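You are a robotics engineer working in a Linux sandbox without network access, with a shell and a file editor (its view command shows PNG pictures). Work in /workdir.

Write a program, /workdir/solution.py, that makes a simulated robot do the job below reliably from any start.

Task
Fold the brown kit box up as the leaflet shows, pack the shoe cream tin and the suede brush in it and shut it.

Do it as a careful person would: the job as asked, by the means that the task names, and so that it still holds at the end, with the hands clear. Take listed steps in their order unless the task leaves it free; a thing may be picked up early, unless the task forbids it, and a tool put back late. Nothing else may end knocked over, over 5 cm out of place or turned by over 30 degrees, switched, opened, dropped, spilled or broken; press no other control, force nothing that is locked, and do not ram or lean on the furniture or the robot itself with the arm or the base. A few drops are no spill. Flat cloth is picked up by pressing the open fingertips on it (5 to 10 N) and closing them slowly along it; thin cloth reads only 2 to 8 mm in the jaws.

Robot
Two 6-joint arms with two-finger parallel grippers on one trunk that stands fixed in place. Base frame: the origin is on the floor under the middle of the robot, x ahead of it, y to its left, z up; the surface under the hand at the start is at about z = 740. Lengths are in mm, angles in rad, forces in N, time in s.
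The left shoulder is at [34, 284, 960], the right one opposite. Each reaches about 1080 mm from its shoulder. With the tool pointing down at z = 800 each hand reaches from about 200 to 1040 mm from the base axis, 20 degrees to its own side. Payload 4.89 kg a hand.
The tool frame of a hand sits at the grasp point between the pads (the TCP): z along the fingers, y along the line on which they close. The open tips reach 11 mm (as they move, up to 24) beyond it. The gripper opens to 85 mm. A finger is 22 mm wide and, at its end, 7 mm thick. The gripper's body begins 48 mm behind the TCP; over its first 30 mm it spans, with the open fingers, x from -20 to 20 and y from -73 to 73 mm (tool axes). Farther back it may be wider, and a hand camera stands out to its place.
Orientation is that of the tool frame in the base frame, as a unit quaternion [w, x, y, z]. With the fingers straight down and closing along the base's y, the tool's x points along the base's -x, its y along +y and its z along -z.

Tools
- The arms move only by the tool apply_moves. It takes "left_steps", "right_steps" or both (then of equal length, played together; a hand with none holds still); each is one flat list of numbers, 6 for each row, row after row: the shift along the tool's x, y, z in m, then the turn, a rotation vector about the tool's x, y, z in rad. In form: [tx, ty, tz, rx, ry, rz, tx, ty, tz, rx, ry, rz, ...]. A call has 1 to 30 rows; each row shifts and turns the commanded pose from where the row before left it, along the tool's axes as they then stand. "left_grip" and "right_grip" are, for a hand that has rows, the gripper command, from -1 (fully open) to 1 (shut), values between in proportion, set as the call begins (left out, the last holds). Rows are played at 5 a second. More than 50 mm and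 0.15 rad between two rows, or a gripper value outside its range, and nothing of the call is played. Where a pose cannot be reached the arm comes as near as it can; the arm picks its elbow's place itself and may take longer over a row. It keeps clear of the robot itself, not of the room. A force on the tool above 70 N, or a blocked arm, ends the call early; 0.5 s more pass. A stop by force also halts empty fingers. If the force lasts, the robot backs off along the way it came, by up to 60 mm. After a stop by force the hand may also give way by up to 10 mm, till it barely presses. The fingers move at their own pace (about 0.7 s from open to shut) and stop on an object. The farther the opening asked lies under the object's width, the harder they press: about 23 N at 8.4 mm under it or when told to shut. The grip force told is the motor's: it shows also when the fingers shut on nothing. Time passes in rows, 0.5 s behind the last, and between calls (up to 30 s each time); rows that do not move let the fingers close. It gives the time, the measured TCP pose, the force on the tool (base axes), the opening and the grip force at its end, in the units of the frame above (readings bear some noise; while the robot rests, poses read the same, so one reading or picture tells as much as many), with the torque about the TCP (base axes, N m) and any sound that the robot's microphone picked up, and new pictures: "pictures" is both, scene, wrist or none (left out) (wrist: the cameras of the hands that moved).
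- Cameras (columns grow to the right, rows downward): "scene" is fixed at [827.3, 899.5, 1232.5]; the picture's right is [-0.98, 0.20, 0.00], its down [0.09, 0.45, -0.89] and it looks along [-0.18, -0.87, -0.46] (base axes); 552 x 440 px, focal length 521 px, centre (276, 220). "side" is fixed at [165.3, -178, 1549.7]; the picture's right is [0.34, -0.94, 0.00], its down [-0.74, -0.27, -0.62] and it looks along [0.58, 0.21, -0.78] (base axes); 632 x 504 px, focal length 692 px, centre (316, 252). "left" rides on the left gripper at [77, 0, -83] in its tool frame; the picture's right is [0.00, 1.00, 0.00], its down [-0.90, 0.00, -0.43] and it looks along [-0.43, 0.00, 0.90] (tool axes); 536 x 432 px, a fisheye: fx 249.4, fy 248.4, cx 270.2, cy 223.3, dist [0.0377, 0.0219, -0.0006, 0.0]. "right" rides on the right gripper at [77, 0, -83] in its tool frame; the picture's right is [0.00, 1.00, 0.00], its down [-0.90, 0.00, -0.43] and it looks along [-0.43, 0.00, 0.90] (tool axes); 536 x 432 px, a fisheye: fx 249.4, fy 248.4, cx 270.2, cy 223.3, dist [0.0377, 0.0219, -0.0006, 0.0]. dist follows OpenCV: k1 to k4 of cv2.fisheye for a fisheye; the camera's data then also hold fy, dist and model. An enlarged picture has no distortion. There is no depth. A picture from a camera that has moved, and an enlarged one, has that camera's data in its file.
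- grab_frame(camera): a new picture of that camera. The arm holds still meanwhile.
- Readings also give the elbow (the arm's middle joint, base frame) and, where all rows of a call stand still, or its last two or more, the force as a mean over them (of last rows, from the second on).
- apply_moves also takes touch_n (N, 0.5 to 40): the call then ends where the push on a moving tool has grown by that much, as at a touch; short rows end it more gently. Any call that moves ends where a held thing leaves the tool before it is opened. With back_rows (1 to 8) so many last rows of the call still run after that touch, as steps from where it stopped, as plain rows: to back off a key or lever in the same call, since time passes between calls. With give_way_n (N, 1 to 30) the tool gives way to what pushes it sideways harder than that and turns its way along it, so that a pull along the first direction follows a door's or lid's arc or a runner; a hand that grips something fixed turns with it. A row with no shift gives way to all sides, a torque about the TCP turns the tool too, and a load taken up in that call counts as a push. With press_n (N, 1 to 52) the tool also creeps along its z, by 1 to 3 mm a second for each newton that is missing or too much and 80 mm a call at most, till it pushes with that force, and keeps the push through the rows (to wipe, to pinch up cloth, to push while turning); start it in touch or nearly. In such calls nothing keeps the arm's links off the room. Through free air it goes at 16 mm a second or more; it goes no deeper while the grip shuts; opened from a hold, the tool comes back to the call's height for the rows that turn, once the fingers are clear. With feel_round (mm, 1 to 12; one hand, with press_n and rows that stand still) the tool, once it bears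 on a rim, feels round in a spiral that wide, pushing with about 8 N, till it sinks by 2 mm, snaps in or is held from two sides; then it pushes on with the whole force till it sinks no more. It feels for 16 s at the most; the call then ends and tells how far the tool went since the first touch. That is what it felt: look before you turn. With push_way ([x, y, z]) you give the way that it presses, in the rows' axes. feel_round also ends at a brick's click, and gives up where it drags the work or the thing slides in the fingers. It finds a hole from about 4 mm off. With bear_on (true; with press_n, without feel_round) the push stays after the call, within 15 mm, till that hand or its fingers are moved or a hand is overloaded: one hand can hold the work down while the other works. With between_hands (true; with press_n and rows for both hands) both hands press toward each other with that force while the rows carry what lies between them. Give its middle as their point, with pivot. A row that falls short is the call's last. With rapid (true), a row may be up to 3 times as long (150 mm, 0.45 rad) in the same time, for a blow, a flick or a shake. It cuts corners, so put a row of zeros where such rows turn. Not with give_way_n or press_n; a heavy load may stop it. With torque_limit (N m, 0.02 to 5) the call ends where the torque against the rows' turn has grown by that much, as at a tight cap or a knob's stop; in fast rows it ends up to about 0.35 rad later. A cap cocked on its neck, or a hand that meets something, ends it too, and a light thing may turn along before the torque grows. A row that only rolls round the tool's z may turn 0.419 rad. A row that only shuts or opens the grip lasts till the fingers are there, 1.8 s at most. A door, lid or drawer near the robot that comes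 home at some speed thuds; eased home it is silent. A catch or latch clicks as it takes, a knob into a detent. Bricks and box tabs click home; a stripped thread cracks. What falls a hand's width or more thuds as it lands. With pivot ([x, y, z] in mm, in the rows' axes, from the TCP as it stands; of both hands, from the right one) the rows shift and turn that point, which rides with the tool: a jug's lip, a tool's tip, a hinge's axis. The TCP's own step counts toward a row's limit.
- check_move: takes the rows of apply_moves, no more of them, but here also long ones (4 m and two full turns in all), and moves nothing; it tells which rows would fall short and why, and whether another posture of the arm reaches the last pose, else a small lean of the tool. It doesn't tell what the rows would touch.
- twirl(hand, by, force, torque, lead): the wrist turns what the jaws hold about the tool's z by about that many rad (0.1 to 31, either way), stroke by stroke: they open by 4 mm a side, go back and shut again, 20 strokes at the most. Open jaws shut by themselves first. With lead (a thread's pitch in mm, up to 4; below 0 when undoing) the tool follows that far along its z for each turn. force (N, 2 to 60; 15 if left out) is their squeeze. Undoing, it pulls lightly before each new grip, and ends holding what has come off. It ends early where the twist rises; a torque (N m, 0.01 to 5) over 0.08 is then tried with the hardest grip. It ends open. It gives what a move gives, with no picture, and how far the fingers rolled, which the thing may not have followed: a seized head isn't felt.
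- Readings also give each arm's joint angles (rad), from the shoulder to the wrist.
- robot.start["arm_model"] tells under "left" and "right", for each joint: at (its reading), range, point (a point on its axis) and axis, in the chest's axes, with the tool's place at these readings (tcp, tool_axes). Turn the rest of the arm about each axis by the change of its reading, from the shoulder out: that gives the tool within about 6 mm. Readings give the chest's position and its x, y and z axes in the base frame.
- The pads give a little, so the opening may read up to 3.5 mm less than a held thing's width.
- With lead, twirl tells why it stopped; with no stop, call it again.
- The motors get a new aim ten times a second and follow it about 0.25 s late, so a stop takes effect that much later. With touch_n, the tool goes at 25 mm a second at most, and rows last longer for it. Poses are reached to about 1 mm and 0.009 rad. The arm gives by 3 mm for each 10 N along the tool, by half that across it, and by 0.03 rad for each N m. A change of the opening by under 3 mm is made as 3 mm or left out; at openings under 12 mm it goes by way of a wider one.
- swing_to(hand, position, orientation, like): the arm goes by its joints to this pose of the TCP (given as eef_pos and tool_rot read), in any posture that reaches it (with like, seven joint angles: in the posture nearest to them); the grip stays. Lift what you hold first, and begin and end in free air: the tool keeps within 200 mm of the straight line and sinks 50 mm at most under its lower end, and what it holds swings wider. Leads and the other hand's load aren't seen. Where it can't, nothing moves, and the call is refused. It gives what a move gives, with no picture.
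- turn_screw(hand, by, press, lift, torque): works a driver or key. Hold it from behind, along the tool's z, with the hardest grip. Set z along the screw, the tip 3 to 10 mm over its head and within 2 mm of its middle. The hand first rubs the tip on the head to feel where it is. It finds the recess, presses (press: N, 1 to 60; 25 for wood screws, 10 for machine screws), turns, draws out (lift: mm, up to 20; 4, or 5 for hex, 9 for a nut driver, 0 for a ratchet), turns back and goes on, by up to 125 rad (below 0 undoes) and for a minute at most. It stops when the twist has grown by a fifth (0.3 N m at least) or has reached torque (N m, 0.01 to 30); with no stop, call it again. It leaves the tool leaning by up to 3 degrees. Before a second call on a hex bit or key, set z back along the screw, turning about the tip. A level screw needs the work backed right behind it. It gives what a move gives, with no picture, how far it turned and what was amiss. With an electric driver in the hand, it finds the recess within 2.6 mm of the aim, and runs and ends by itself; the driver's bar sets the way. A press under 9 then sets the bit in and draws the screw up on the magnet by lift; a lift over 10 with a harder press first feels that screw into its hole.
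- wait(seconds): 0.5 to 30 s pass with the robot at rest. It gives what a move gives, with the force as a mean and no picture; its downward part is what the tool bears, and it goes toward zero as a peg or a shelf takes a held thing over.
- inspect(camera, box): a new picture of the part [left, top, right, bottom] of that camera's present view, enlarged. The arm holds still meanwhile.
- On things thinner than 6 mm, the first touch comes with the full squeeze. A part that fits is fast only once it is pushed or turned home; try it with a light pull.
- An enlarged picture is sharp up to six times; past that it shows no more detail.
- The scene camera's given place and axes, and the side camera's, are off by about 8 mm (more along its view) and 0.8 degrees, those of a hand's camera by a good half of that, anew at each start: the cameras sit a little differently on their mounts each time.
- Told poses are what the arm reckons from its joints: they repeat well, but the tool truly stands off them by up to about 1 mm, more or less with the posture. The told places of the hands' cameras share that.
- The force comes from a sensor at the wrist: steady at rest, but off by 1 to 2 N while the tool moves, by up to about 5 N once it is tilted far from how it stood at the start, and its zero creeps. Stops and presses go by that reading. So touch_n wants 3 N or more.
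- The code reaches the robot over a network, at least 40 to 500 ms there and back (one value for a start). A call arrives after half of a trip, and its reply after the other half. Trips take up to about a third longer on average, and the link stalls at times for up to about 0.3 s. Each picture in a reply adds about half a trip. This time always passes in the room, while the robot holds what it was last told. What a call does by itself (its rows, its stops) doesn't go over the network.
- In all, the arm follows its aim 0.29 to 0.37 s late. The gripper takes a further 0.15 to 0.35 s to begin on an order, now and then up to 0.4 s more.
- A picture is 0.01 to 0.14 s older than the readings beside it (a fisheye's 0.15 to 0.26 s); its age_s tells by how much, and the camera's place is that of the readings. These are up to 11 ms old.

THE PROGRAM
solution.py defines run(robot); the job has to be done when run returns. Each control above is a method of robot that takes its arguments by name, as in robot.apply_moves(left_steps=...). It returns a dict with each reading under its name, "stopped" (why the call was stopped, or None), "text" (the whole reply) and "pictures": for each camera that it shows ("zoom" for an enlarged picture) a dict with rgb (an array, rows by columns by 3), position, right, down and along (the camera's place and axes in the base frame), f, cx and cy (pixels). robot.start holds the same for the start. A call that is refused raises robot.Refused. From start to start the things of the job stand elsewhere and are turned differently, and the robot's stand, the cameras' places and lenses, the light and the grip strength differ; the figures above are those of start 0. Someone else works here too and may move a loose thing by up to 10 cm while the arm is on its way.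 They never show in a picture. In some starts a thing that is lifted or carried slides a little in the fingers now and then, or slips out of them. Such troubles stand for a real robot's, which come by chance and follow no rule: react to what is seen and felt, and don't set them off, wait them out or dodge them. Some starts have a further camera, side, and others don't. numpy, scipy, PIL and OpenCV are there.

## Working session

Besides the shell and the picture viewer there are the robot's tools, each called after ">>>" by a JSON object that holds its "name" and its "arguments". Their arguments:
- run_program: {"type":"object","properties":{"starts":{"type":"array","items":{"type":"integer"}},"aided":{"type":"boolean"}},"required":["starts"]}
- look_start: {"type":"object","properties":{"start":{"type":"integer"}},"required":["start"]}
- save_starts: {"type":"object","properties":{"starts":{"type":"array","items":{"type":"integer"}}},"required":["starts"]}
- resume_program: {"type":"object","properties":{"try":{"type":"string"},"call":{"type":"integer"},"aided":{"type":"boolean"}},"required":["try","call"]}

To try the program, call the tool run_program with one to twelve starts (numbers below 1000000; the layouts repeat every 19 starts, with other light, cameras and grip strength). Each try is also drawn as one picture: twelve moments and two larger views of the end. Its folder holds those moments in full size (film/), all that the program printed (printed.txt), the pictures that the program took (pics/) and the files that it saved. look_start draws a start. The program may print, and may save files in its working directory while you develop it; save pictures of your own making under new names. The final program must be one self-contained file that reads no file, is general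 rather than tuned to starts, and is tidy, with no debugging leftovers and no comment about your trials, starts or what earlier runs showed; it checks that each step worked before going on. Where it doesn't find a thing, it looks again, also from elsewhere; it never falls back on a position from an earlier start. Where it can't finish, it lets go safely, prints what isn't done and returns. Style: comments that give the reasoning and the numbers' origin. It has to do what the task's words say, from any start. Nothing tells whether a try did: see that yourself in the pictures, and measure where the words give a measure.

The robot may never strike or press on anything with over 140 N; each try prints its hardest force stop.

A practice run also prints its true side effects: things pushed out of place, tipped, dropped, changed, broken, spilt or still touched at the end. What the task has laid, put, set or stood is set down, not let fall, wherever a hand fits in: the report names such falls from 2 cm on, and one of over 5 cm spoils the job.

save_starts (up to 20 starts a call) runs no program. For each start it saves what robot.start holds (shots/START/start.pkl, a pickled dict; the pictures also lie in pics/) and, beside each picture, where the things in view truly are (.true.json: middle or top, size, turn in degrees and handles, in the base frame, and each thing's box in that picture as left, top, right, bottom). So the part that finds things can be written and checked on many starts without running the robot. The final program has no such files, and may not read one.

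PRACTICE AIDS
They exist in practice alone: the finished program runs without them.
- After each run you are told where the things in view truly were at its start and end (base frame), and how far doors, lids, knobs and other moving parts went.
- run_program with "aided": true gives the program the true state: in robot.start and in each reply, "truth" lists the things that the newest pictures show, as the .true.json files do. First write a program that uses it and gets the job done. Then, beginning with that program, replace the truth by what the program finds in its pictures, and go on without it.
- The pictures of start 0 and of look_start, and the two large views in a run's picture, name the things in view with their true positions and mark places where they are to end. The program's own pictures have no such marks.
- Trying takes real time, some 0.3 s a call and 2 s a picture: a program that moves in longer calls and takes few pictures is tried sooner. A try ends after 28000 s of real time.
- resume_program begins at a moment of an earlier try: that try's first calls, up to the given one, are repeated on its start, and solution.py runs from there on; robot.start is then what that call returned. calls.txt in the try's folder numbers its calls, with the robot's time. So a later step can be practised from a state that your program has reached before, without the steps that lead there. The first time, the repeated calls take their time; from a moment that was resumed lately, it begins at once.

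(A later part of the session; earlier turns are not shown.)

```bash
cd /workdir && cat dev/see.py
```

```text
from geo import *
from scipy.ndimage import map_coordinates

BROWN = 0.19
def sample(image, uv):
    return map_coordinates(image, np.reshape(uv, (-1, 2)).T[::-1], order=1).reshape(uv.shape[:-1])
def flat_pose(x, y, z, yaw): return pose(rot(UP, yaw), [x, y, z])
def yaw_of(T): return np.degrees(np.arctan2(T[1, 0], T[0, 0]))

class Camera:
    def __init__(s, name):
        s.mount = np.zeros(6); s.grey = None
        s.doubt = np.repeat([4, 0.5] if name in HANDS else [10, 1], 3)

class View:
    def __init__(s, camera, picture):
        s.camera, s.lens = camera, picture
        s.told = pose(axes(picture['along'], picture['right']), picture['position'])
        rgb = cv2.GaussianBlur(picture['rgb'].astype(np.float32), (0, 0), 0.7); s.bright = rgb.mean(2)
        lit = (s.bright > 70) & (s.bright < 235)
        grey = camera.grey or np.percentile(rgb[lit, 0] / (rgb[lit, 2] + 1), 20); s.grey = grey
        s.warm = rgb[..., 0] - grey * rgb[..., 2]; s.brown = s.warm / (s.bright + 20)
        s.seen = ((s.bright > 45) | (s.brown > 0.3)).astype(np.float32)
    def pixels(s, P):
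        m = s.camera.mount; c = s.lens
        x, y, z = np.moveaxis(apply(inv(s.told @ pose(Rotation.from_rotvec(np.radians(m[3:])).as_matrix(), m[:3])), P), -1, 0)
        r = np.hypot(x, y) + 1e-9; t = np.minimum(np.arctan2(r, z), 1.45)
        d = t * (1 + sum(k * t ** (2 * i + 2) for i, k in enumerate(c['dist']))) if c.get('model') == 'fisheye' else np.tan(t)
        return np.stack([c['cx'] + c['f'] * d * x / r, c['cy'] + c.get('fy', c['f']) * d * y / r], -1)

class Plan:
    """A square grid on a level plane."""
    def __init__(s, centre, z, half, pitch):
        s.pitch, s.corner, s.z = pitch, np.array(centre[:2]) - half, z; line = np.arange(0, 2 * half, pitch)
        s.points = np.dstack([*np.meshgrid(s.corner[0] + line, s.corner[1] + line), np.full((len(line),) * 2, z)])
    def mean(s, views, image, least=1):
        total, count = np.zeros((2, *s.points.shape[:2]), np.float32)
        for v in views:
            uv = v.pixels(s.points); seen = sample(v.seen, uv)
            total += seen * sample(image(v).astype(np.float32), uv); count += seen
        return np.where(count > least - 0.5, total / np.maximum(count, 0.5), np.nan)
    def match(s, image, inside, around, yaws, half):
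        """The place and yaw at which a shape stands out best: its mean less that of its surround."""
        n = int(half / s.pitch); line = np.arange(-n, n + 1) * s.pitch; x, y = np.meshgrid(line, line); best = (-1, None)
        known = np.isfinite(image).astype(np.float32); image = np.nan_to_num(image).astype(np.float32)
        for yaw in yaws:
            u, v = x * cs(yaw) + y * sn(yaw), y * cs(yaw) - x * sn(yaw); a = inside(u, v); means = []
            for mask in (a, around(u, v) & ~a):
                total, count = (cv2.filter2D(m, -1, (mask / mask.sum()).astype(np.float32), borderType=cv2.BORDER_CONSTANT) for m in (image, known))
                means.append((total / np.maximum(count, 0.01), count))
            _, score, _, at = cv2.minMaxLoc((means[0][0] - means[1][0]) * np.minimum(1, np.minimum(means[0][1], means[1][1]) / 0.8))
            if score > best[0]: best = score, flat_pose(*s.corner + s.pitch * np.array(at), s.z, yaw)
        return best

RIM = {n: np.array([[*p, z] for z in (0, CARD) for p in along_outline(P[3], 7)]).reshape(2, -1, 3) for n, P in PANELS.items()}
def rims(box, angles, root='base'):
    F = panel_frames(angles, root); return [apply(box @ F[n], RIM[n]) for n in PANELS]
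def silhouette(outlines, shape):
    mask = np.zeros(shape, np.uint8)
    for o in outlines:
        for ring in (*o, np.vstack([o[0], o[0][:1], o[1][:1], o[1][::-1]])): cv2.fillPoly(mask, [np.round(ring * 16).astype(np.int32)], 1, shift=4)
    return mask

def covered(view, outlines): return silhouette([view.pixels(o) for o in outlines], view.bright.shape)

def find_blank(views, table):
    plan = Plan((650, 0), table, 650, 8)
    flat = silhouette([o[..., :2] / 2 + 250 for o in rims(np.eye(4), {})], (500, 500)); wide = cv2.dilate(flat, np.ones((25, 25)))
    def shape(mask): return lambda u, v: sample(mask, np.dstack([u, v]) / 2 + 250) > 0
    return plan.match(plan.mean(views, lambda v: (v.brown > BROWN) & (v.brown < 0.52)), shape(flat), shape(wide), range(0, 360, 3), 380)

def board(leaflet, more=0):
    P = along_outline([(-210 - more, -more), (210 + more, -more), (210 + more, 297 + more), (-210 - more, 297 + more)], 20)
    return apply(leaflet, np.stack([np.column_stack([P[:, 0], P[:, 1] * sn(27), P[:, 1] * cs(27)])] * 2))

def find_leaflet(views, box):
    def white(v): return np.clip(v.bright / np.percentile(v.bright, 99) * 4 - 2.6, 0, 1)
    plan = Plan(box[:3, 3], box[2, 3], 700, 7); image = plan.mean(views, white, 2); whites = [white(v) for v in views]
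    def contrast(T):
        means = []
        for P in (board(T, -8), board(T, 12)):
            seen, value = np.array([[sample(m, v.pixels(P[0])) for m in (v.seen, w)] for v, w in zip(views, whites)]).sum(0); means.append(value.sum() / (seen.sum() + 50))
        return means[0] - means[1]
    found = [plan.match(image, lambda u, v: (abs(u) < 210) & (v > 0) & (v < 21), lambda u, v: (abs(u) < 260) & (abs(v) < 21), range(a, a + 30, 2), 265)[1] for a in range(0, 360, 30)]
    return max(((contrast(T), T) for T in found), key=lambda f: f[0])

def find_edges(views, box):
    plan = Plan(box[:3, 3], box[2, 3], 500, 4); warm = plan.mean(views, lambda v: v.brown, 3)
    warm[cv2.dilate((warm > 0.13).astype(np.uint8), np.ones((5, 5))) > 0] = np.nan
    slope = np.nan_to_num(np.dstack(np.gradient(np.clip(warm, 0, 0.04))[::-1])).reshape(-1, 2); P = plan.points.reshape(-1, 3) - box[:3, 3]
    def best(yaws):
        lines = []
        for yaw in yaws:
            n = heading(yaw); d = P @ n; profile = np.bincount((d[d > 0] / 4).astype(int), slope[d > 0] @ n[:2])
            profile = np.convolve(profile, [-.5, -.5, 0, 1, 1, 0, -.5, -.5], 'same'); lines.append((profile.max(), yaw, 4 * profile.argmax() + n @ box[:3, 3]))
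        return max(lines)
    first = best(np.arange(90, 270, 0.5))
    return [first, best([first[1] + 90, first[1] - 90])]

THINGS = {'suede brush': (85, 30, 24), 'shoe cream tin': (54, 54, 21)}
def body(name, T, more=0):
    length, width, height = THINGS[name]; a, b = length / 2 + more, width / 2 + more
    ring = [heading(k) * a for k in range(0, 360, 20)] if length == width else [(a, b, 0), (-a, b, 0), (-a, -b, 0), (a, -b, 0)]
    return apply(T, np.array([ring, ring + UP * height]))
def find_thing(views, name, centre, half, hidden):
    length, width, height = THINGS[name]; table = centre[2]; maps = {}
    for v in views:
        glare = v.bright > 1.2 * cv2.medianBlur(v.bright.astype(np.uint8), 101)
        maps[v] = ((v.brown > 0.25) | glare & (length == width)) & (cv2.dilate(covered(v, hidden), np.ones((5, 5))) == 0)
    def shape(more):
        if length == width: return lambda u, v: np.hypot(u, v) < width / 2 + more
        return lambda u, v: (abs(u) < length / 2 + more) & (abs(v) < width / 2 + more)
    yaws = range(0, 180, 10)
    for half, pitch in ((half, 5), (80, 1.5)):
        plan = Plan(centre, table + height - 1, half, pitch)
        score, T = plan.match(plan.mean(views, maps.get), shape(0), shape(12), yaws if length != width else [0], 64)
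        centre, yaws = T[:3, 3], yaw_of(T) + np.arange(-8, 9, 2)
    return score, flat_pose(*centre[:2], table, yaw_of(T))

def edge_matches(view, outlines, reach):
    """Where the picture's card ends, along the normals of the model's silhouette."""
    uv = [view.pixels(o) for o in outlines]; mask = silhouette(uv, view.bright.shape).astype(np.float32)
    tangent = np.vstack([np.roll(o[1], -1, 0) - o[1] for o in uv]); before = np.vstack([o[1] - np.roll(o[1], 1, 0) for o in uv])
    length = np.linalg.norm(tangent, axis=1) + 1e-6; straight = (tangent * before).sum(1) > 0.95 * length * np.linalg.norm(before, axis=1)
    normal = tangent[:, ::-1] * [1, -1] / length[:, None]; uv = np.concatenate(uv, 1); count = len(normal)
    index = np.tile(np.arange(count), 2); normal = np.vstack([normal, -normal])
    face = (((uv[1] - uv[0])[index] * normal).sum(1) > 0).astype(int); p = uv[face, index]
    def across(image, steps, keep=slice(None)): return sample(image, p[keep, None] + normal[keep, None] * np.array(steps)[:, None])
    keep = np.tile(straight & (length > 1), 2) & (across(mask, (2.5, 4.5, 7)).max(1) < 0.1) & (across(mask, (-2, -4)).min(1) > 0.9)
    steps = np.arange(-reach - 4, reach + 4.1, 0.5); brown, warm, bright = (across(m, steps, keep) for m in (view.brown, view.warm, view.bright))
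    inside, outside = slice(0, -12), slice(12, None)
    step = (brown[:, inside] > BROWN + 0.04) & (brown[:, outside] < BROWN - 0.04) & (bright[:, outside] > 0.3 * bright[:, inside] + 10)
    drop = np.maximum(warm[:, 5:-7] - warm[:, 7:-5], 0) * step
    middle = steps[6:-6]; peak = np.argmax(drop * (1 - 0.5 * abs(middle) / (reach + 1)), 1)
    weight = drop ** 2 * (abs(middle - middle[peak, None]) < 2); found = weight.sum(1) > 0
    offset = (weight * middle).sum(1) / np.maximum(weight.sum(1), 1e-9)
    in_sight = bright[:, abs(steps) < 5].min(1) > 45
    face, index, normal, p = face[keep], index[keep], normal[keep], p[keep]
    return face[found], index[found], normal[found], ((p * normal).sum(1) + offset)[found], offset[found], index[in_sight], (found & (abs(offset) < 2))[in_sight]

def fit(views, box, angles, free={}, root='base', calibrate=False, reaches=(16, 12, 8, 5, 4, 3)):
    cameras = list({id(v.camera): v.camera for v in views}.values()) if calibrate else []
    start = np.concatenate([[*box[:3, 3], yaw_of(box)], [angles.get(n, 0) for n in free], *[c.mount for c in cameras]])
    doubt = np.concatenate([[30, 30, 3 if calibrate else 1e-3, 10], list(free.values()), *[c.doubt for c in cameras]])
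    def unpack(q):
        for i, c in enumerate(cameras): c.mount = q[4 + len(free) + 6 * i:][:6]
        return flat_pose(*q[:4]), {**angles, **dict(zip(free, q[4:]))}
    q = start.copy()
    for reach in reaches:
        outlines = rims(*unpack(q), root); matches = [edge_matches(v, outlines, reach) for v in views]
        def misses(q):
            P = np.concatenate(rims(*unpack(q), root), 1)
            return np.concatenate([(v.pixels(P[face, index]) * normal).sum(1) - edge for v, (face, index, normal, edge, *_) in zip(views, matches)])
        r = misses(q); J = np.column_stack([misses(q + 0.05 * e) - r for e in np.eye(len(q))]) / 0.05; d = np.zeros(len(q))
        for _ in range(6):
            w = 0.3 / (1 + ((r + J @ d) / (reach / 4)) ** 2); H = J.T @ (J * w[:, None]) + np.diag(doubt ** -2.)
            d = -np.linalg.solve(H, J.T @ (w * r) + (q - start) / doubt ** 2)
        q = q + d
    box, angles = unpack(q); good = np.concatenate([m[-1] for m in matches])
    return box, angles, good.mean() if len(good) else 0, np.sqrt(np.diag(np.linalg.inv(H))), r + J @ d

def evidence(view): return np.where(view.brown > BROWN, 1, -view.seen).astype(np.float32)
def search_box(views, box, angles, root):
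    F = panel_frames(angles, root); P = np.vstack([apply(F[n], POINTS[n]) for n in PANELS])[::11]
    steps = np.arange(-140, 141, 10.); shifts = np.array([(x, y, 0) for x in steps for y in steps]); maps = [evidence(v) for v in views]; best = (-1e9, box)
    for turn in range(-60, 61, 5):
        T = box @ pose(rot(UP, turn)); Q = apply(T, P) + shifts[:, None]
        score = sum(sample(m, v.pixels(Q)).mean(1) for v, m in zip(views, maps))
        if score.max() > best[0]: best = score.max(), shifted(T, shifts[score.argmax()])
    return best[1]
def search_angle(views, box, angles, root, name, choices):
    maps = [evidence(v) for v in views]
    def score(a):
        outlines = rims(box, {**angles, name: a}, root)
        return sum((covered(v, outlines) * m).sum() for v, m in zip(views, maps)) - 3 * abs(a - angles.get(name, 0))
    return max(choices, key=score)
```

```bash
cd /workdir && sed -n 1,235p dev/job.py
```

```text
from see import *

class Failed(Exception): pass
def finger(R, p, point=(0, 0, 24)): return pose(R, np.asarray(p, float) - R @ point)
def lowest(R): return np.array([11 * np.sign(round(-R[2, 0], 2)), 5.7 * np.sign(round(-R[2, 1], 2)), 24])
def rows_for(A, path, mm):
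    rows = []
    for B in path:
        d, r = step_between(A, B); n = int(max(np.linalg.norm(d) / mm, np.linalg.norm(r) / 0.14)) + 1; A0 = A
        for f in np.arange(1, n + 1) / n:
            M = A0 @ pose(Rotation.from_rotvec(r * f).as_matrix(), d * f); shift, turn = step_between(A, M)
            rows.append([*shift / 1000, *turn]); A = M
    return rows

class Hands:
    def __init__(s, robot):
        s.robot = robot; s.last = dict(robot.start); s.aim = {h: s.at(h) for h in HANDS}; s.zero = {h: np.zeros(3) for h in HANDS}
        s.opening = {h: s.last[h + '_gripper_width'] for h in HANDS}
        s.table = 740.; s.box = None; s.angles = {}; s.root = 'base'; s.leaflet = None; s.edges = []; s.things = {}; s.wanted = None; s.load = dict.fromkeys(HANDS); s.heard = ''
    def call(s, name, **k):
        r = getattr(s.robot, name)(**k); s.last.update(r)
        s.heard += ' '.join(l for l in r['text'].split('\n') if l.startswith('heard'))
        return r
    def at(s, h):
        w, x, y, z = s.last[h + '_tool_rot']
        return pose(Rotation.from_quat([x, y, z, w]).as_matrix(), s.last[h + '_eef_pos'])
    def here(s, h): return inv(s.box) @ s.at(h)
    def force(s, h): return s.box[:3, :3].T @ (np.array(s.last[h + '_ft_force']) - s.zero[h])
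    def width(s, h): return s.last[h + '_gripper_width']
    def move(s, h, path, mm=45, rest=1, opening=None, **k):
        path = [path] if isinstance(path, np.ndarray) else path
        rows = rows_for(s.aim[h], path, mm) + [[0.] * 6] * rest
        if opening is not None: s.opening[h] = opening; k[h + '_grip'] = float(1 - opening / 42.5)
        for i in range(0, len(rows), 30):
            why = s.call('apply_moves', **{h + '_steps': [float(v) for row in rows[i:i + 30] for v in row]}, **k)['stopped']
            if why:
                s.aim[h] = s.at(h)
                if 'touch_n' in k or 'held thing' in why: return why
                raise Failed(f'the {h} hand was {why}')
        s.aim[h] = s.at(h) if 'press_n' in k else path[-1]
    def go(s, h, path, **k): return s.move(h, [s.box @ T for T in ([path] if isinstance(path, np.ndarray) else path)], **k)
    def grip(s, h, opening): s.move(h, s.aim[h], rest=4, opening=opening)
    def settle(s, h): s.aim[h] = s.at(h); s.zero[h] = np.array(s.last[h + '_ft_force'])
    def rise(s, mm):
        n = int(mm / 40) + 1
        s.call('apply_moves', **{h + '_steps': [float(v) for v in [*s.at(h)[2, :3] * mm / n / 1000, 0, 0, 0] * n + [0] * 12] for h in HANDS})
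        for h in HANDS: s.settle(h)

    def cloud(s, angles={}, without=(), root=None):
        F = panel_frames({**s.angles, **angles}, root or s.root)
        return cKDTree(np.vstack([apply(F[n], POINTS[n]) for n in PANELS if n not in without]))
    def off_leaflet(s, P):
        d = apply(inv(s.leaflet), P)
        out = np.stack([abs(d[..., 0]) - 220, d[..., 2] * sn(27) - d[..., 1] * cs(27), d[..., 2] - 265, d[..., 1] - 193], -1)
        return np.where(out.max(-1) > 0, np.linalg.norm(np.maximum(out, 0), axis=-1), out.max(-1))
    def off_things(s, P):
        d = [np.full(P.shape[:-1], 999.)]
        for name, T in s.things.items():
            if name == s.wanted: continue
            length, width, height = THINGS[name]; x, y, z = np.moveaxis(apply(inv(T), P), -1, 0)
            d.append(np.hypot(np.maximum(np.hypot(np.maximum(abs(x) - (length - width) / 2 - (3 if length > width else 0), 0), y) - width / 2, 0), np.maximum(z - height, 0)))
        return np.min(d, 0)
    def on_table(s, P): return np.min([np.full(P.shape[:-1], 999.)] + [d - P @ heading(a) for _, a, d in s.edges], 0)
    def room(s, h, T, w, cloud, fingers=False):
        B, joints = ARM[h].body(T, w)
        if s.load[h]:
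            length, width, _ = THINGS[s.load[h]]; B = np.vstack([B, [[*apply(T, (x * (length - width) / 2, 0, 10)), width / 2 + 3] for x in (-1, 1)]])
        leaflet = card = 99; C = B if fingers else B[FINGER_BALLS:]; more = 0 if fingers else 12
        if s.leaflet is not None: leaflet = (s.off_leaflet(B[:, :3]) - B[:, 3]).min()
        if cloud is not None: card = (cloud.query(apply(inv(s.box), C[:, :3]))[0] - C[:, 3]).min() + more
        return B, [joints, leaflet, (s.off_things(B[:, :3]) - B[:, 3]).min() + more, card, (C[:, 2] - C[:, 3]).min() - s.table + more]
    def choose(s, first, second=None, enough=22):
        """options: (cost, hand, poses, opening, clouds, payload)"""
        def rated(options):
            out = []
            for cost, h, poses, w, clouds, payload in options:
                poses = [s.box @ T for T in poses]; ends = [ARM[h].solve(T)[5:] for T in (poses[0], poses[-1])]
                if min(min(reach, 172 - abs(roll)) for roll, reach in ends) < 0: continue
                rolls = [ARM[h].roll(T) for T in poses]
                if len(rolls) > 1 and abs(np.diff(rolls)).max() > 180: continue
                clouds = clouds if isinstance(clouds, list) else [clouds]
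                R = [s.room(h, poses[min(i, len(poses) - 1)], w, clouds[min(i, len(clouds) - 1)]) for i in range(max(len(poses), len(clouds)))]
                m = min(enough, *(min(m) for _, m in R)); cost += 0.01 * abs(rolls[0])
                out.append((m - cost, cost, m, h, [b for b, _ in R[:len(poses)]], payload))
            return sorted(out, key=lambda o: -o[0])
        first = rated(first); best = (-1e9, -99, None)
        if second is None: return (first[0][2], first[0][5]) if first else best[1:]
        second = rated(second) if first else []
        for sa, ca, ma, ha, Ba, pa in first:
            for sb, cb, mb, hb, Bb, pb in second:
                if sb - ca <= best[0]: break
                if ha == hb or min(ma, mb) - ca - cb <= best[0]: continue
                m = min(ma, mb, *(gap(a, b) for a in Ba for b in Bb))
                if m - ca - cb > best[0]: best = (m - ca - cb, m, (pa, pb))
        return best[1:]
    def best(s, ways):
        found = (-99, None)
        for way in ways:
            found = max(found, s.choose(*way), key=lambda f: f[0])
            if found[0] > 15: break
        return found
    def plan(s, ways, what):
        margin, plan = s.best(ways)
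        if margin < 0: raise Failed('no room for the hands at the ' + what)
        return plan
    def home(s, h): return pose(upright(X), [400, 400 * ARM[h].side, s.table + 330])
    def route(s, h, goal, w, other):
        A, cloud = s.at(h), s.cloud() if s.box is not None else None; other = ARM[OTHER[h]].body(other, s.opening[OTHER[h]])[0]
        def margin(T):
            B, m = s.room(h, T, w, cloud, True); return np.array(m + [gap(B, other)])
        ma, mg = margin(A), margin(goal)
        if mg[-1] < 0: return None
        def raised(T, z, back=0):
            return shifted(T, UP * max(0, s.table + z - T[2, 3]) + back * unit((ARM[h].shoulder - T[:3, 3]) * [1, 1, 0]))
        def need(T): return np.min([[2, 25, 15, 15, 15, 25]] + [m - 3 + 0.1 * np.linalg.norm(T[:3, 3] - E[:3, 3]) for m, E in ((ma, A), (mg, goal))], 0)
        rng = np.random.default_rng(0)
        tries = [[raised(A, z, b), raised(goal, z, c)] for z in (110, 170, 240, 320) for b, c in ((0, 0), (0, 40), (40, 0), (40, 40))]
        tries += [[raised(A, z, b), s.home(h), raised(goal, z, b)] for z in (130, 220, 320) for b in (0, 40)]
        tries += [[shifted(T, rng.normal(0, 45, 3) + (UP * rng.uniform(0, 1) - T[:3, 2] * rng.uniform(0, 1)) * 130) for T in (A, goal)] for _ in range(60)]
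        for via in tries:
            path = [T for a, b in zip([A] + via, via + [goal]) for T in ARM[h].blend(a, b)]
            if all((margin(T) >= need(T)).all() for T in path): return path
    def follow(s, h, path, opening):
        s.settle(h); s.move(h, path, rest=2, opening=opening); s.settle(h)
    def travel(s, goals, openings={}):
        """Takes one hand or both to their goals, in an order that leaves each a free way."""
        w = {h: max(s.opening[h], openings.get(h, 0)) for h in HANDS}
        for parked in (None, *HANDS):
            if parked:
                path = s.route(parked, s.home(parked), w[parked], s.at(OTHER[parked]))
                if path is None or list(goals) == [parked]: continue
                s.follow(parked, path, None)
            for order in itertools.permutations(goals):
                paths, stands = [], {h: s.at(h) for h in HANDS}
                for h in order:
                    if None not in paths: paths.append(s.route(h, goals[h], w[h], stands[OTHER[h]])); stands[h] = goals[h]
                if None not in paths:
                    for h, path in zip(order, paths): s.follow(h, path, openings.get(h))
                    return
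        raise Failed('no free way for the hands')

class Eyes(Hands):
    def __init__(s, robot):
        super().__init__(robot); s.cameras = {name: Camera(name) for name in (*HANDS, 'scene', 'side')}
    def grab(s, name): return View(s.cameras[name], s.call('grab_frame', camera=name)['pictures'][name])
    def overhead(s, h, point, roll, height=330):
        T = pose(upright(X), [*point[:2], s.table + height])
        for _ in range(4):
            T = T @ pose(rot(UP, roll - ARM[h].roll(T))); T[:2, 3] = point[:2] + T[:2, 0] * height / 4
            while ARM[h].solve(T)[6] < 30:
                away = (T[:3, 3] - ARM[h].shoulder) * [1, 1, 0]; T = shifted(T, unit(away) * 10 * np.sign(500 - np.linalg.norm(away)))
        return T
    def tour(s, point, rolls):
        views = []
        for h in HANDS:
            for roll in rolls: s.travel({h: s.overhead(h, point, roll)}, {h: 85}); views.append(s.grab(h))
            s.travel({h: s.home(h)})
        return views
    def survey(s):
        s.rise(max(1, *(s.table + 330 - s.at(h)[2, 3] for h in HANDS)))
        s.travel({h: s.home(h) for h in HANDS})
        views = [s.grab(name) for name in ('scene', *HANDS)]
        for spot in ((600, 0), (750, 250), (600, -250), None):
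            score, box = find_blank(views, s.table)
            if score > 0.6:
                views = s.tour(apply(box, [0, 40, 0]), (-110, 0, 110)) + [s.grab('scene')]
                box, _, good, *_ = fit(views, box, {}, calibrate=True)
                if good > 0.85: break
                for camera in s.cameras.values(): camera.mount = np.zeros(6)
            if spot is None: raise Failed('the flat box is not to be seen')
            views = s.tour(np.array(spot), (0,)) + [s.grab('scene')]
        for camera in s.cameras.values():
            greys = [v.grey for v in views if v.camera is camera]
            if greys: camera.grey = np.median(greys)
        s.box, s.table = box, box[2, 3]; s.edges = find_edges(views[:-1], box)
        score, s.leaflet = find_leaflet(views, box)
        if score < 0.15: raise Failed('the leaflet is not to be seen')
        for name in THINGS: s.find(name, views[:-1], box[:3, 3], 550)
        s.feel_table(); s.box = fit(views, flat_pose(*box[:2, 3], s.table, yaw_of(box)), {}, calibrate=True, reaches=(6, 4, 3))[0]
    def feel_table(s):
        h, H = s.plan([(s.holders([(0, 0)], s.cloud(), (0,)),)], 'base')
        s.travel({h: s.box @ shifted(H, UP * 18)}, {h: 0})
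        if not s.go(h, shifted(H, -UP * 15), mm=2, touch_n=4): raise Failed('the table is not where it was seen')
        s.table = s.at(h)[2, 3] - 24 - CARD; s.move(h, shifted(s.at(h), UP * 100), rest=2)
    def find(s, name, views, centre, half):
        hidden = rims(s.box, s.angles) + [board(s.leaflet)] + [body(n, T, 3) for n, T in s.things.items() if n != name]
        score, T = find_thing(views, name, [*centre[:2], s.table], half, hidden)
        if score > 0.6: s.things[name] = T
        return score > 0.6
    def look(s, *names, cameras=(*HANDS, 'scene')):
        """Fits the box, and the angles of the named panels, to new pictures."""
        free = {n: 15 if n in names else 3 for n, a in s.angles.items() if a > 0 or n in names}
        for again in range(3):
            views = s.views = [s.grab(c) for c in cameras] if not again else s.tour(s.box[:3, 3], (70 * again - 100,)) + [s.grab('scene')]
            for lost in (False, True):
                box, angles = search_box(views, s.box, s.angles, s.root) if lost else s.box, dict(s.angles)
                if names: box = fit(views, box, angles, root=s.root, reaches=(16, 10, 6))[0]
                for name in names: angles[name] = search_angle(views, box, angles, s.root, name, range(0, 121, 4))
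                box, angles, good, spread, _ = fit(views, box, angles, free, s.root)
                s.note('look', good, spread)
                if good > 0.6 and spread[:2].max() < 1.5:
                    s.box, s.angles = box, angles
                    return
            if s.root != 'base': break
        raise Failed('the box is not to be seen')
    def note(s, *a): pass

class Folder(Eyes):
    def holders(s, points, clouds, leans=(0, 15, 27, 38)):
        for h, p, lean in itertools.product(HANDS, points, leans):
            if s.on_table(apply(s.box, [*p, 0])) < 15: continue
            for toward, cam in itertools.product(range(0, 360, 45) if lean else [0], range(0, 360, 45)):
                R = upright(heading(cam), heading(toward), lean); H = finger(R, [*p, CARD], lowest(R))
                yield lean * 0.2, h, [H], 0, clouds, (h, H)
    def approach(s, goals, openings):
        """Brings the hands to poses in the box's frame and makes sure that the box is still there."""
        before = s.box; s.travel({h: before @ T for h, T in goals.items()}, openings); s.look()
        if max(np.linalg.norm(((s.box - before) @ T)[:3, 3]) for T in goals.values()) > 10: raise Failed('the box has been moved')
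    def bear(s, h, N):
        H = s.aim[h]; inward = unit((ARM[h].shoulder - H[:3, 3]) * [1, 1, 0])
        s.move(h, H, rest=4, press_n=N, bear_on=True, push_way=[float(v) for v in H[:3, :3].T @ unit(0.22 * inward - UP)])
    def hold(s, h, H, N, w, W):
        s.approach({h: shifted(H, UP * 25), w: W}, {h: 0, w: 0}); s.go(h, shifted(H, UP * 1.5)); s.bear(h, N)
    def hold_lid(s, h, H, N, w, W):
        a = s.angles['back wall']; p = apply(H, lowest(H[:3, :3]))
        def above(a): return shifted(H, apply(panel_frames({'back wall': a})['lid'], p) - p + UP * 1.5)
        s.approach({h: shifted(above(a), UP * 25), w: shifted(W, UP * 110)}, {h: 0, w: 0})
        s.go(h, [above(b) for b in np.linspace(a, 0, 6)], mm=10); s.bear(h, N); s.root = 'lid'; s.look(); s.go(w, W)
    def pry(s, w, Q, out, L, passes):
        s.go(w, Q(L + 8, 4), rest=2); s.settle(w); s.go(w, Q(L + 8, -2), mm=3, rest=2)
        z = (s.here(w) - Q(L + 8, 0))[2, 3] + 0.2; r = L + 3
        for N, arc, extra in passes:
            s.go(w, [Q(r + 4, z), Q(r, z)], mm=3, rest=2)
            for _ in range(8):
                push = s.force(w) @ out
```

```bash
cd /workdir && sed -n 236,470p dev/job.py
```

```text
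                if push > N - 1.5: break
                r -= np.clip((N - push) / 3.5, .7, 3); s.go(w, Q(r, z), rest=2)
            def on(a, e): return Q(r - L * (1 - cs(a)) + CARD / 2 * sn(a) - e, z + L * sn(a))
            s.go(w, [on(a, extra * min(1, a / 20)) for a in arc], mm=6, rest=2)
            s.go(w, [on(a, extra * min(1, a / 20) - 2) for a in np.linspace(arc[-1], arc[-1] * .3, 5)] + [Q(r + 10, L * sn(arc[-1] * .3))], mm=10)
            r += 3
        return z

    def crease_ways(s, name):
        parent, hinge, out, _ = PANELS[name]; along = np.cross(UP, out); L, top, back, spots = CREASES[name.split()[-1]]
        root = 'lid' if parent == 'lid' else 'base'; cloud = s.cloud(without=(name, parent, *(n for n in PANELS if PANELS[n][0] == name)), root=root)
        def workers(origin):
            for h, cam, lean in itertools.product(HANDS, (1, -1), (0, 12, -12, 25, -25)):
                R = upright(cam * out, along, lean)
                def Q(r, z, R=R): return finger(R, origin + out * r + UP * z, (-11 * np.sign(R[:, 0] @ out), lowest(R)[1], 24))
                yield abs(lean) * 0.3, h, [Q(L + 8, 0), Q(L, 70), Q(*swung(L - 13, top))], 0, cloud, (h, Q)
        for spot in spots:
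            origin = np.array([*hinge, 0.]) + along * spot
            yield workers(origin), s.holders([(origin - out * back)[:2]], cloud)
    def crease(s, name):
        (w, Q), (h, H) = s.plan(s.crease_ways(name), name); parent, _, out, _ = PANELS[name]; L, top, *_ = CREASES[name.split()[-1]]; rho = L - 13
        (s.hold_lid if parent == 'lid' else s.hold)(h, H, 35, w, Q(L + 8, 55))
        if s.angles.get(name, 0) < 6: z = s.pry(w, Q, out, L, [(14, (2, 10, 18, 25, 30), 2)])
        else: z = 0.5; s.go(w, Q(L + 8, z), mm=15)
        s.go(w, [Q(L + 6, z + .3), Q(L - 3, z + .3)] + [Q(L * cs(a) - e, L * sn(a) - d) for a, e, d in ((20, 4, 8), (30, 4, 9), (40, 3, 12))], mm=4)
        s.go(w, [Q(L * cs(55), L * sn(55) - 15), Q(L * cs(70), rho - 6)] + [Q(*swung(rho, a)) for a in np.linspace(90, top, 7)], mm=6, rest=4)
        s.go(w, [Q(*swung(rho, a)) for a in np.linspace(top, 60, 6)] + [Q(L * cs(55) + 4, z) for z in (swung(rho, 60)[1], 70)], mm=14)
        s.angles[name] = 85; s.leave(name, *(['back wall'] if parent == 'lid' else []))
        return s.angles[name] > 70
    def leave(s, *names):
        s.rise(120); s.root = 'base'; s.look(*names)

    def ear_ways(s, name):
        _, (x, y), _, _ = PANELS[name]; sx, sy = np.sign([x, y]); cloud = s.cloud({name: 90})
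        def workers():
            for h, cam in itertools.product(HANDS, (X, -X)):
                def Q(a, z=10, R=upright(cam)):
                    n = np.array([sx * cs(a), sy * sn(a), 0])
                    return finger(R, np.array([sx * (99.5 - 38 * sn(a)), sy * (78.2 + 38 * cs(a)), z]) + n * (CARD / 2 + abs(n) @ [11, 5.7, 0]))
                def N(x, z, R=upright(cam)): return finger(R, (sx * x, sy * 50, z))
                yield 0, h, [Q(a) for a in (-32, 0, 90, 160)] + [N(130, 35)], 0, None, (h, Q, N)
        for point in ((-sx * 30, -sy * 20), (-sx * 55, -sy * 45), (sx * 20, -sy * 55)): yield workers(), s.holders([point], cloud)
    def ear(s, name):
        (w, Q, N), (h, H) = s.plan(s.ear_ways(name), name)
        s.hold(h, H, 35, w, Q(-32, 75)); s.go(w, Q(-32, 6))
        def path(angles): return [Q(a, np.interp(a, (40, 95, 120, 160), (6, 24, 24, 12))) for a in angles]
        s.go(w, path(np.linspace(-10, 85, 8)), mm=12); s.go(w, path((100, 115)), mm=12)
        s.go(w, path(np.linspace(125, 160, 4)), mm=12, rest=3); felt = np.linalg.norm(s.force(w)[:2])
        s.go(w, path(np.linspace(160, 65, 6)) + [Q(65, 75), N(130, 75), N(130, 35)], mm=20)
        s.go(w, N(105.5, 35), mm=6, rest=3); s.go(w, [N(125, 35), N(125, 75)], mm=20)
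        s.angles[name] = 89; s.leave(PANELS[name][0])
        return felt > 2

    def pinches(s, sx, ys, cloud):
        for h, y, cam, lean in itertools.product(HANDS, ys, (Y, -Y), (0, 14, 26)):
            R = rot(Y, -1.5 * sx) @ upright(cam, Y * np.sign(y), lean)
            H = finger(R, (sx * 96.5, y - np.sign(y) * lean * 0.3, 4), (lowest(R)[0] if lean else 0, 0, 24))
            yield lean * 0.2, h, [H], 45, cloud, (h, H)
    def front_ways(s):
        cloud = s.cloud(without=('base', 'left side', 'right side', 'left back ear', 'right back ear'))
        def workers(sx):
            for h, cam, turn in itertools.product(HANDS, (90, -90), (90, -90)):
                def Q(r, z, x=sx * 16, w=0, R=upright(heading(cam))): return finger(R, (x, -81.7 - r, z), (11 * np.sign(R[1, 0]), 0, tip_length(w)))
                def K(y, z, w=50, f=1, cam=cam, turn=turn):
                    inner = np.sign(upright(heading(cam + turn))[1, 1]); x = inner * upright(heading(cam))[0, 1] * 25 - sx * 10
                    return finger(upright(heading(cam + turn * f)), (x, y, z), (0, inner * w / 2, tip_length(w)))
                yield 0, h, [Q(113, 0), Q(-45, 55, -sx * 10, 50), K(-43, 55, f=0.5), K(-40, 55), K(-50, 17)], 50, None, (h, Q, K, sx)
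        for sx in (-1, 1): yield workers(sx), s.pinches(sx, (30,), cloud)
    def front(s):
        (w, Q, K, sx), (h, H) = s.plan(s.front_ways(), 'front wall'); L = 105.8
        s.approach({h: shifted(H, UP * 70), w: Q(L + 8, 55)}, {h: 45, w: 0})
        s.go(h, H); s.grip(h, 0); s.bear(h, 35); s.angles['left side' if sx < 0 else 'right side'] = 91; s.look()
        s.pry(w, Q, -Y, L, ((12, (2, 10, 16, 21), 3), (9, (2, 10, 20, 30, 40, 50, 55), 3)))
        def P(r, z): return Q(r, z, -sx * 10, 50)
        s.go(w, P(L + 8, 22), rest=3, opening=50)
        s.go(w, [P(L * cs(a) + CARD / 2, L * sn(a) - 10) for a in (25, 40, 55, 70, 85)], mm=10)
        for a in range(0, 91, 15): s.go(w, P(CARD / 2 * cs(a) - 45 * sn(a), 55.35 - a / 30 + 42 * cs(a) + CARD / 2 * sn(a)), mm=8)
        s.go(w, [K(-48 + 8 * f, 53.7, f=f) for f in np.linspace(0, 1, 7)])
        for opening, y, z in ((50, -40, 42), (44, -41, 36), (38, -46, 28), (30, -54, 20), (20, -64, 12), (0, -78.4, 10)):
            if s.go(w, K(y, z, opening), mm=5, rest=3, opening=opening): s.go(w, K(y, z, opening), mm=5, rest=3)
        for push in range(2, 13, 2):
            if s.width(w) < 12: break
            s.go(w, K(-78.4 - push, 10, 0), rest=3)
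        s.go(w, K(-78.4 + 12, 14, 24), rest=3, opening=24); s.go(w, K(-78.4 + 12, 70, 24), mm=20)
        s.heard = ''; s.go(w, K(-74, 62, 0), rest=4, opening=0); s.settle(w)
        for z in (53, 50, 46, 43): s.go(w, K(-74, z, 0), mm=3, rest=2)
        s.go(w, K(-74, 75, 0), mm=10)
        s.aim[h] = s.at(h); s.move(h, shifted(s.aim[h], UP * 3), rest=3, opening=30)
        s.angles.update({n: 90 for n in PANELS if 'lid' not in n and n not in ('base', 'back wall')}); s.leave('front wall')
        return 'click' in s.heard and s.angles['front wall'] > 80

    def outlook(s, box, steps):
        """The least room that the planner finds for these steps, were the box to lie there."""
        kept = s.box, s.angles; s.box, s.angles = box, dict(s.angles); least = 99
        for ways, result in steps:
            least = min(least, s.best(ways())[0]); s.angles.update(result)
            if least < -20: break
        s.box, s.angles = kept
        return least
    def places(s, work, pressed, middle, reach):
        """Places for the box, the most promising first."""
        card = np.concatenate(rims(np.eye(4), s.angles), 1)[0, ::2]; card = card[card[:, 2] < 25]; steps = np.arange(-240, 241, 20.)
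        shifts = np.array([(x, y, 0) for x in steps for y in steps]); found = []
        def clear(P): return np.minimum(s.off_leaflet(P), s.off_things(P)).min(-1)
        now = clear(apply(s.box, card))
        for turn in range(-120, 121, 10):
            def at(P, f=1): return apply(s.box @ pose(rot(UP, turn * f)), np.reshape(P, (-1, 3))) + f * shifts[:, None]
            far = np.max([np.linalg.norm((at(middle) - ARM[h].shoulder)[:, 0, :2], axis=1) for h in HANDS], 0)
            room = np.min([clear(at(work)) - 25, s.on_table(at(pressed)).min(1) - 10, reach - far, clear(at(card)) - 5, np.full(len(shifts), 30)], 0)
            free = np.min([clear(at(card, f)) - min(now - 1, 10) for f in np.linspace(0, 1, 5 + abs(turn) // 12)[1:]], 0) > 0
            score = room - 0.04 * np.linalg.norm(shifts, axis=1) - 0.15 * abs(turn) + 0.02 * (reach - far)
            found += [(score[i], shifted(s.box @ pose(rot(UP, turn)), shifts[i])) for i in np.argsort(-score) if free[i] and room[i] > -10][:2]
        return [T for _, T in sorted(found, key=lambda f: -f[0])]
    def make_room(s, steps, work, pressed, middle, reach):
        def rate(box): return min(s.outlook(box, steps), s.on_table(apply(box, pressed)).min())
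        now = rate(s.box); best = (now + 4, None)
        if now > 10: return True
        for box in s.places(work, pressed, middle, reach)[:25]:
            room = min(rate(box), s.best(s.carry_ways(box))[0])
            if room > best[0]: best = room, box
            if room > 11: break
        s.note('room', now, best[0])
        if best[1] is not None: s.carry(best[1])
        return best[1] is None or np.linalg.norm((s.box - best[1])[:3, 3]) < 10
    def carry_ways(s, box):
        def options(sx):
            D = inv(s.box) @ box; side = 'left' if sx < 0 else 'right'
            for cost, h, (H,), w, cloud, _ in s.pinches(sx, (20, -20), s.cloud(without=[n for n in PANELS if side in n or n == 'base'])):
                yield cost, h, [H, D @ H], w, [cloud, None], (h, shifted(H, UP * 12))
        yield [o for side, sx in SIDES.items() if s.angles.get(side + ' side', 0) > 60 for o in options(sx)],
    def carry(s, box):
        h, H = s.plan(s.carry_ways(box), 'wall'); s.approach({h: shifted(H, UP * 60)}, {h: 45})
        s.go(h, H); s.grip(h, 0); start = s.box; turn = yaw_of(inv(start) @ box)
        s.move(h, [shifted(start @ pose(rot(UP, turn * f)), f * (box - start)[:3, 3]) @ H for f in np.linspace(0, 1, 9)], mm=15, rest=2)
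        s.grip(h, 30); s.box = box; s.move(h, shifted(s.aim[h], UP * 150), rest=2); s.look()
    def tray_steps(s):
        steps = [(lambda n=n: s.crease_ways(n), {n: 83}) for n in ('left side', 'right side') if s.angles.get(n, 0) < 60]
        steps += [(lambda n=n: s.ear_ways(n), {n: 90}) for n in EARS] + [(s.front_ways, {})]
        return steps, [(x, y, 0) for x in (-1, 1) for x, y in ((x * 167, 0), (x * 140, 110), (x * 140, -110))] + [(0, -205, 0)], [(-96, 30, 0), (96, 30, 0), (-50, -80, 0), (50, -80, 0)], (0, 0, 0), 860
    def lid_steps(s):
        steps = [(s.rock_ways, {'back wall': 30})] + [(lambda n=n: s.crease_ways(n), {n: 87}) for n in LID_FLAPS] + [(lambda n=n: s.pack_ways(n), {}) for n in s.things] + [(s.shut_ways, {})]
        return steps, [(-154, 215, 0), (154, 215, 0), (0, 348, 0), (0, -105, 0)], [(x, y, 0) for x in (-50, 50) for y in (-80, 82, 215)], (0, 215, 0), 935

    def rock_ways(s):
        clouds = [s.cloud({'back wall': a}, root='lid') for a in (0, 45, 70, 88)]
        def workers():
            for h, cam in itertools.product(HANDS, (Y, -Y)):
                def Q(a, press, R=upright(cam)):
                    L = 164.75 - press; return finger(R, (0, 81.7 - L * cs(a) + 20 * sn(a), CARD / 2 + L * sn(a) + 20 * cs(a)), (11 * np.sign(R[1, 0]), 0, 24))
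                yield 0, h, [Q(a, -8) for a in (0, 45, 70, 88)], 0, clouds, (h, Q)
        yield workers(), s.holders([(0, 120)], clouds)
    def rock_up(s):
        (w, Q), (h, H) = s.plan(s.rock_ways(), 'back wall')
        s.hold(h, H, 30, w, shifted(Q(0, -10), UP * 45)); s.go(w, Q(0, -10)); s.go(w, Q(0, 3), mm=4, rest=2)
        for a0, a1 in ((0, 30), (30, 50), (50, 70), (70, 88)): s.go(w, [Q(a, 3) for a in np.linspace(a0, a1, 5)[1:]], mm=15, rest=2)
        s.go(w, [Q(a, 3) for a in np.linspace(88, 42, 8)], mm=15, rest=2); s.go(w, [Q(42, -10), Q(42, -60)], mm=8)
        s.angles['back wall'] = 30; s.leave('back wall')
        return s.angles['back wall'] > 15

    def pack_ways(s, name):
        length, width, _ = THINGS[name]; T = inv(s.box) @ s.things[name]; cloud = s.cloud(without=('base',)); round_ = length == width
        def options():
            for h, turn, yaw in itertools.product(HANDS, range(0, 360, 30 if round_ else 180), (90, 270, 0, 180)[:4 if round_ else 2]):
                grasp = pose(upright(heading(turn)), UP * (tip_length(width) + 4)); put = flat_pose(*SPOTS[name], CARD, yaw - turn) @ grasp
                yield 0, h, [T @ grasp, shifted(T @ grasp, UP * 70), put], width + 22, cloud, (h, grasp, put)
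        s.wanted = name
        try: yield options(),
        finally: s.wanted = None
    def pack(s, name):
        h, grasp, put = s.plan(s.pack_ways(name), name); width = THINGS[name][1]; before = s.things[name]
        s.travel({h: shifted(before @ grasp, UP * 90)}, {h: 85}); s.spot(name, [s.grab(h)])
        D = inv(before) @ s.things[name]; turn = (yaw_of(D) + 90) % 180 - 90 if THINGS[name][0] > width else 0
        if np.linalg.norm(D[:2, 3]) > 10 or abs(turn) > 12: raise Failed(f'the {name} has been moved')
        G = before @ flat_pose(*D[:2, 3], 0, turn) @ grasp; G[2, 3] = s.table + grasp[2, 3]
        s.move(h, shifted(G, UP * 35), rest=2, opening=width + 22); s.move(h, G, mm=12); s.grip(h, 0)
        del s.things[name]; s.load[h] = name
        try:
            if s.move(h, shifted(G, UP * 70), mm=20) or abs(s.width(h) - width) > 5: raise Failed(f'the {name} was not gripped')
            s.travel({h: s.box @ shifted(put, UP * 70)})
            if abs(s.width(h) - width) > 5: raise Failed(f'the {name} slipped')
            s.go(h, shifted(put, UP * 20), mm=20, rest=2); s.go(h, shifted(put, -UP * 4), mm=4, touch_n=4)
        finally: s.load[h] = None
        s.grip(h, width + 16); s.go(h, shifted(put, UP * 150), rest=2); s.look()
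        return True
    def spot(s, name, views=()):
        centre = s.things[name][:3, 3]
        if views and s.find(name, views, centre, 170): return
        for half in (170, 500):
            if s.find(name, s.tour(centre, (-50, 50)), centre, half): return
        raise Failed(f'the {name} is not to be seen')

    def shut_ways(s):
        stations = (s.angles.get('back wall', 30) - 6, 60, 90, 120, 156, 166)
        def workers():
            for h, cam, lean in itertools.product(HANDS, range(0, 360, 30), (0, 12)):
                def Q(a, R=upright(heading(cam), Y, lean)):
                    F = panel_frames({'back wall': min(a, 90), 'lid': max(a - 90, 0)})['lid']
                    return finger(R, (apply(F, [0, 287, 0]) - UP * 20 if a < 90 else apply(F, [0, 267 - 0.25 * (a - 90), 0])) + Y * 11)
                yield lean * .2 + 4 * abs(cs(cam)), h, [Q(a) for a in stations], 0, None, (h, Q)
        def holders():
            for h, cam, lean in itertools.product(HANDS, (Y, -Y), (20, 26, 32)):
                def G(y, z, R=upright(cam, -Y, lean)): return finger(R, (0, y, z), (11 * np.sign(R[1, 0]), 0, 24))
                yield lean * .3, h, [G(-75, 57), G(-66, 78)], 0, None, (h, G, lean)
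        yield workers(), holders()
    def shut(s):
        (w, Q), (h, G, lean) = s.plan(s.shut_ways(), 'lid'); a0 = s.angles['back wall']
        s.hold(h, G(-75, 53.5 + 8 * np.tan(np.radians(lean))), 25, w, shifted(Q(a0 - 6), Y * 12))
        for a1 in (90, 120, 145, 156): s.go(w, [Q(a) for a in np.linspace(a0, a1, 8)], mm=15, rest=2); a0 = a1
        s.aim[h] = s.at(h); s.go(h, [G(-77, 62), G(-82, 80), G(-70, 86), G(-64, 86)], mm=8)
        for a, y, z in ((160, -66, 80), (163, -67, 74), (167, -68, 70)): s.go(w, Q(a), rest=0); s.go(h, G(y, z))
        s.go(h, [G(-85, 72), G(-150, 110)], mm=15)
        for a in (171, 175, 178, 180, 181.5):
            s.go(w, Q(a), mm=6, rest=2)
            if s.force(w)[2] > 10 and a < 176: break
        s.go(w, Q(172), mm=6); s.angles.update({'back wall': 90, 'lid': 90}); s.leave('lid')
        return s.angles['back wall'] + s.angles['lid'] > 174

    def steps(s):
        yield 'find the things', lambda: s.survey() or True
        yield 'left side up', lambda: s.crease('left side')
        yield 'make room for the tray', lambda: s.make_room(*s.tray_steps())
        yield 'right side up', lambda: s.crease('right side')
        for name in EARS: yield name + ' in', lambda name=name: s.ear(name)
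        yield 'front wall', s.front
        yield 'make room for the lid', lambda: s.make_room(*s.lid_steps())
        yield 'back wall up', s.rock_up
        for name in LID_FLAPS: yield name + ' in', lambda name=name: s.crease(name)
        for name in THINGS: yield 'pack the ' + name, lambda name=name: s.pack(name)
        yield 'shut the lid', s.shut

EARS = [n for n in PANELS if n.endswith('ear')]
SPOTS = {'suede brush': (45, 0), 'shoe cream tin': (-32, 0)}
LID_FLAPS = ('right lid wing', 'left lid wing', 'lid flap')
CREASES = {'side': (51.2, 162, 148, (0, 35, -35)), 'wing': (43, 166, 112, (0, 30)), 'flap': (43.2, 166, 96, (0, 35, -35))}
def swung(rho, a): return rho * cs(a) + CARD / 2 * sn(a), CARD / 2 + rho * sn(a) - CARD / 2 * cs(a)
```

```bash
cd /workdir && cat dev/dbg.py && cat solution.py && cat dev/mont.py && ls tmp | head -50
```

```text
import sys,pickle,time,inspect,builtins,traceback,os
from job import *
SHORT={'left side':'LS','right side':'RS','left front ear':'LFE','right front ear':'RFE','left back ear':'LBE','right back ear':'RBE','front wall':'FW','wall top':'WT','inner wall':'IW','back wall':'BW','lid':'LID','lid flap':'FLAP','left lid wing':'LW','right lid wing':'RW'}
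def fmt(v): return '('+','.join(f'{x:.1f}' for x in v)+')'
_log=open('log.txt','w')
def log(*a): builtins.print(*a,file=_log,flush=True)
class Dbg:
    n=0; truth=None; shown=None; label=''; looks=0
    def call(s,name,**k):
        s.n+=1; r=super().call(name,**k)
        if r.get('truth'): s.truth={**(s.truth or {}),**{t['name']:t for t in r['truth']}}; s.fresh={t['name'] for t in r['truth']}
        ex=[l for l in r['text'].split('\n') if not l.startswith(('left_','right_','chest','time_s','stopped in','stops so far')) and 'joints allow' not in l]
        if name=='apply_moves' and (r['stopped'] or ex): log(f'  ![{s.n}]',(r['stopped'] or '')[:100],' | '.join(ex)[:110])
        return r
    def tangles(s): return {n[14:]:t['now'] for n,t in (s.truth or {}).items() if 'now' in t and n in s.fresh}
    def terr(s):
        if not s.truth or s.box is None: return ''
        A={**s.angles,**s.tangles()}; F=panel_frames(A,s.root); P=[];Q=[]
        for n,(par,h,o,_) in PANELS.items():
            if n in('left side','right side','front wall','back wall','lid','lid flap') and 'brown kit box '+n in s.fresh: P.append(apply(F[n],[*h,1.35])[:2]); Q.append(s.truth['brown kit box '+n]['pivot'][:2])
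        if len(P)<2: return ''
        P=np.array(P,float); Q=np.array(Q,float); p=P-P.mean(0); q=Q-Q.mean(0)
        R=rot(UP,np.degrees(np.arctan2((p[:,0]*q[:,1]-p[:,1]*q[:,0]).sum(),(p*q).sum())))
        D=inv(s.box)@pose(R,[*(Q.mean(0)-R[:2,:2]@P.mean(0)),740]); return 'd'+fmt([*D[:2,3],yaw_of(D)])
    def changes(s):
        A=s.tangles(); s.shown=s.shown or {}; out=[f'{SHORT[n]}={a:.0f}' for n,a in sorted(A.items()) if abs(a-s.shown.get(n,0))>1.5]
        s.shown.update({n:a for n,a in A.items() if abs(a-s.shown.get(n,0))>1.5}); return ' '.join(out)
    def move(s,h,path,*a,**k):
        try: return super().move(h,path,*a,**k)
        finally:
            f=[x for x in inspect.stack(0)[1:5] if x.function not in('go','grip')][0]
            if s.box is not None and f.function!='follow': log(f' [{s.n}] {f.function}:{f.lineno}',h[0].upper()+fmt(apply(s.here(h),[0,0,24])),'F'+fmt(s.force(h)),f'w{s.width(h):.0f}' if s.width(h)>1 else '',s.changes(),s.terr())
    def plan(s,ways,what):
        m,p=s.best(ways); log(f' plan {what} {m:.0f}',[(x[0][0],round(np.degrees(np.arccos(min(1,-x[1][2,2])))) if isinstance(x[1],np.ndarray) else '') for x in ([] if p is None else [p] if isinstance(p[0],str) else p)])
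        if m<0: raise Failed('no room for the hands at the '+what)
        return p
    def note(s,what,*a): log(' ',what,*[np.round(x[:4] if np.ndim(x) else x,2) for x in a]) if what!='look' or a[0]<.8 else None
    def look(s,*names,**k):
        before=(s.box,dict(s.angles),s.root); super().look(*names,**k); A=s.tangles(); D=inv(before[0])@s.box
        log(f' [{s.n}] LOOK moved',fmt([*D[:2,3],yaw_of(D)]),s.terr(),' '.join(f'{SHORT[n]}={a:.0f}/{A.get(n,-99):.0f}' for n,a in s.angles.items() if n in names or abs(a-A.get(n,a))>6))
    def state(s): return {k:v for k,v in s.__dict__.items() if k not in('robot','last','views','truth')}
def drive(robot,cls=Folder,resume=None,until=None,tries=1):
    s=type('J',(Dbg,cls),{})(robot); s.fresh=set(); states={}; first=0
    if resume: first=resume[1]; s.__dict__.update(pickle.load(open(f'/workdir/runs/{resume[0]}/states.pkl','rb'))[first]); s.aim={h:s.at(h) for h in HANDS}
    for i,(label,act) in enumerate(s.steps()):
        if i<first: continue
        states[i]=pickle.loads(pickle.dumps(s.state())); pickle.dump(states,open('states.pkl','wb'))
        if until is not None and i>until: break
        log(f'== {i} {label} @{s.n} t={s.last["time_s"]:.0f} cpu={time.process_time():.0f}')
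        try: ok=s.attempt(label,act) if hasattr(s,'attempt') else act()
        except Failed as e: ok=False; log('FAILED',e)
        except Exception: ok=False; log(traceback.format_exc())
        if not ok: log('NOT OK',label); builtins.print('not ok',i,label); break
        if i==0: log('  table',round(s.table,1),s.terr(),np.round(s.edges).tolist(),list(s.things))
    log('END',s.n,f't={s.last["time_s"]:.0f}',' '.join(f'{SHORT[n]}={a:.0f}' for n,a in sorted(s.tangles().items())))
import sys; sys.path.insert(0,'/workdir/dev')
from dbg import *
def run(robot): drive(robot)
#!/usr/bin/env python3
"""mont.py out cols scale files..."""
import sys,os
from PIL import Image, ImageDraw
out,cols,sc=sys.argv[1],int(sys.argv[2]),float(sys.argv[3]); fs=sys.argv[4:]
ims=[Image.open(f).convert('RGB') for f in fs]
ims=[i.resize((int(i.width*sc),int(i.height*sc)),Image.LANCZOS) for i in ims]
w=max(i.width for i in ims); h=max(i.height for i in ims)
W=Image.new('RGB',(w*cols,h*((len(ims)+cols-1)//cols)))
for k,(i,f) in enumerate(zip(ims,fs)):
    ImageDraw.Draw(i).text((3,3),os.path.basename(f)[:-4],fill='red'); W.paste(i,(w*(k%cols),h*(k//cols)))
W.save(out)
a.png
b.png
fake.py
lays.pkl
lays.py
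m.png
o1.txt
o2.txt
old
pl_00.png
pl_01.png
pl_02.png
pl_03.png
pl_04.png
pl_05.png
pl_06.png
pl_07.png
pl_08.png
pl_09.png
pl_10.png
pl_11.png
pl_12.png
pl_13.png
pl_14.png
pl_15.png
pl_16.png
pl_17.png
pl_18.png
place.py
r003.png
r007.png
scenes0.png
scenes1.png
top.py
v2.py
v5.py
```

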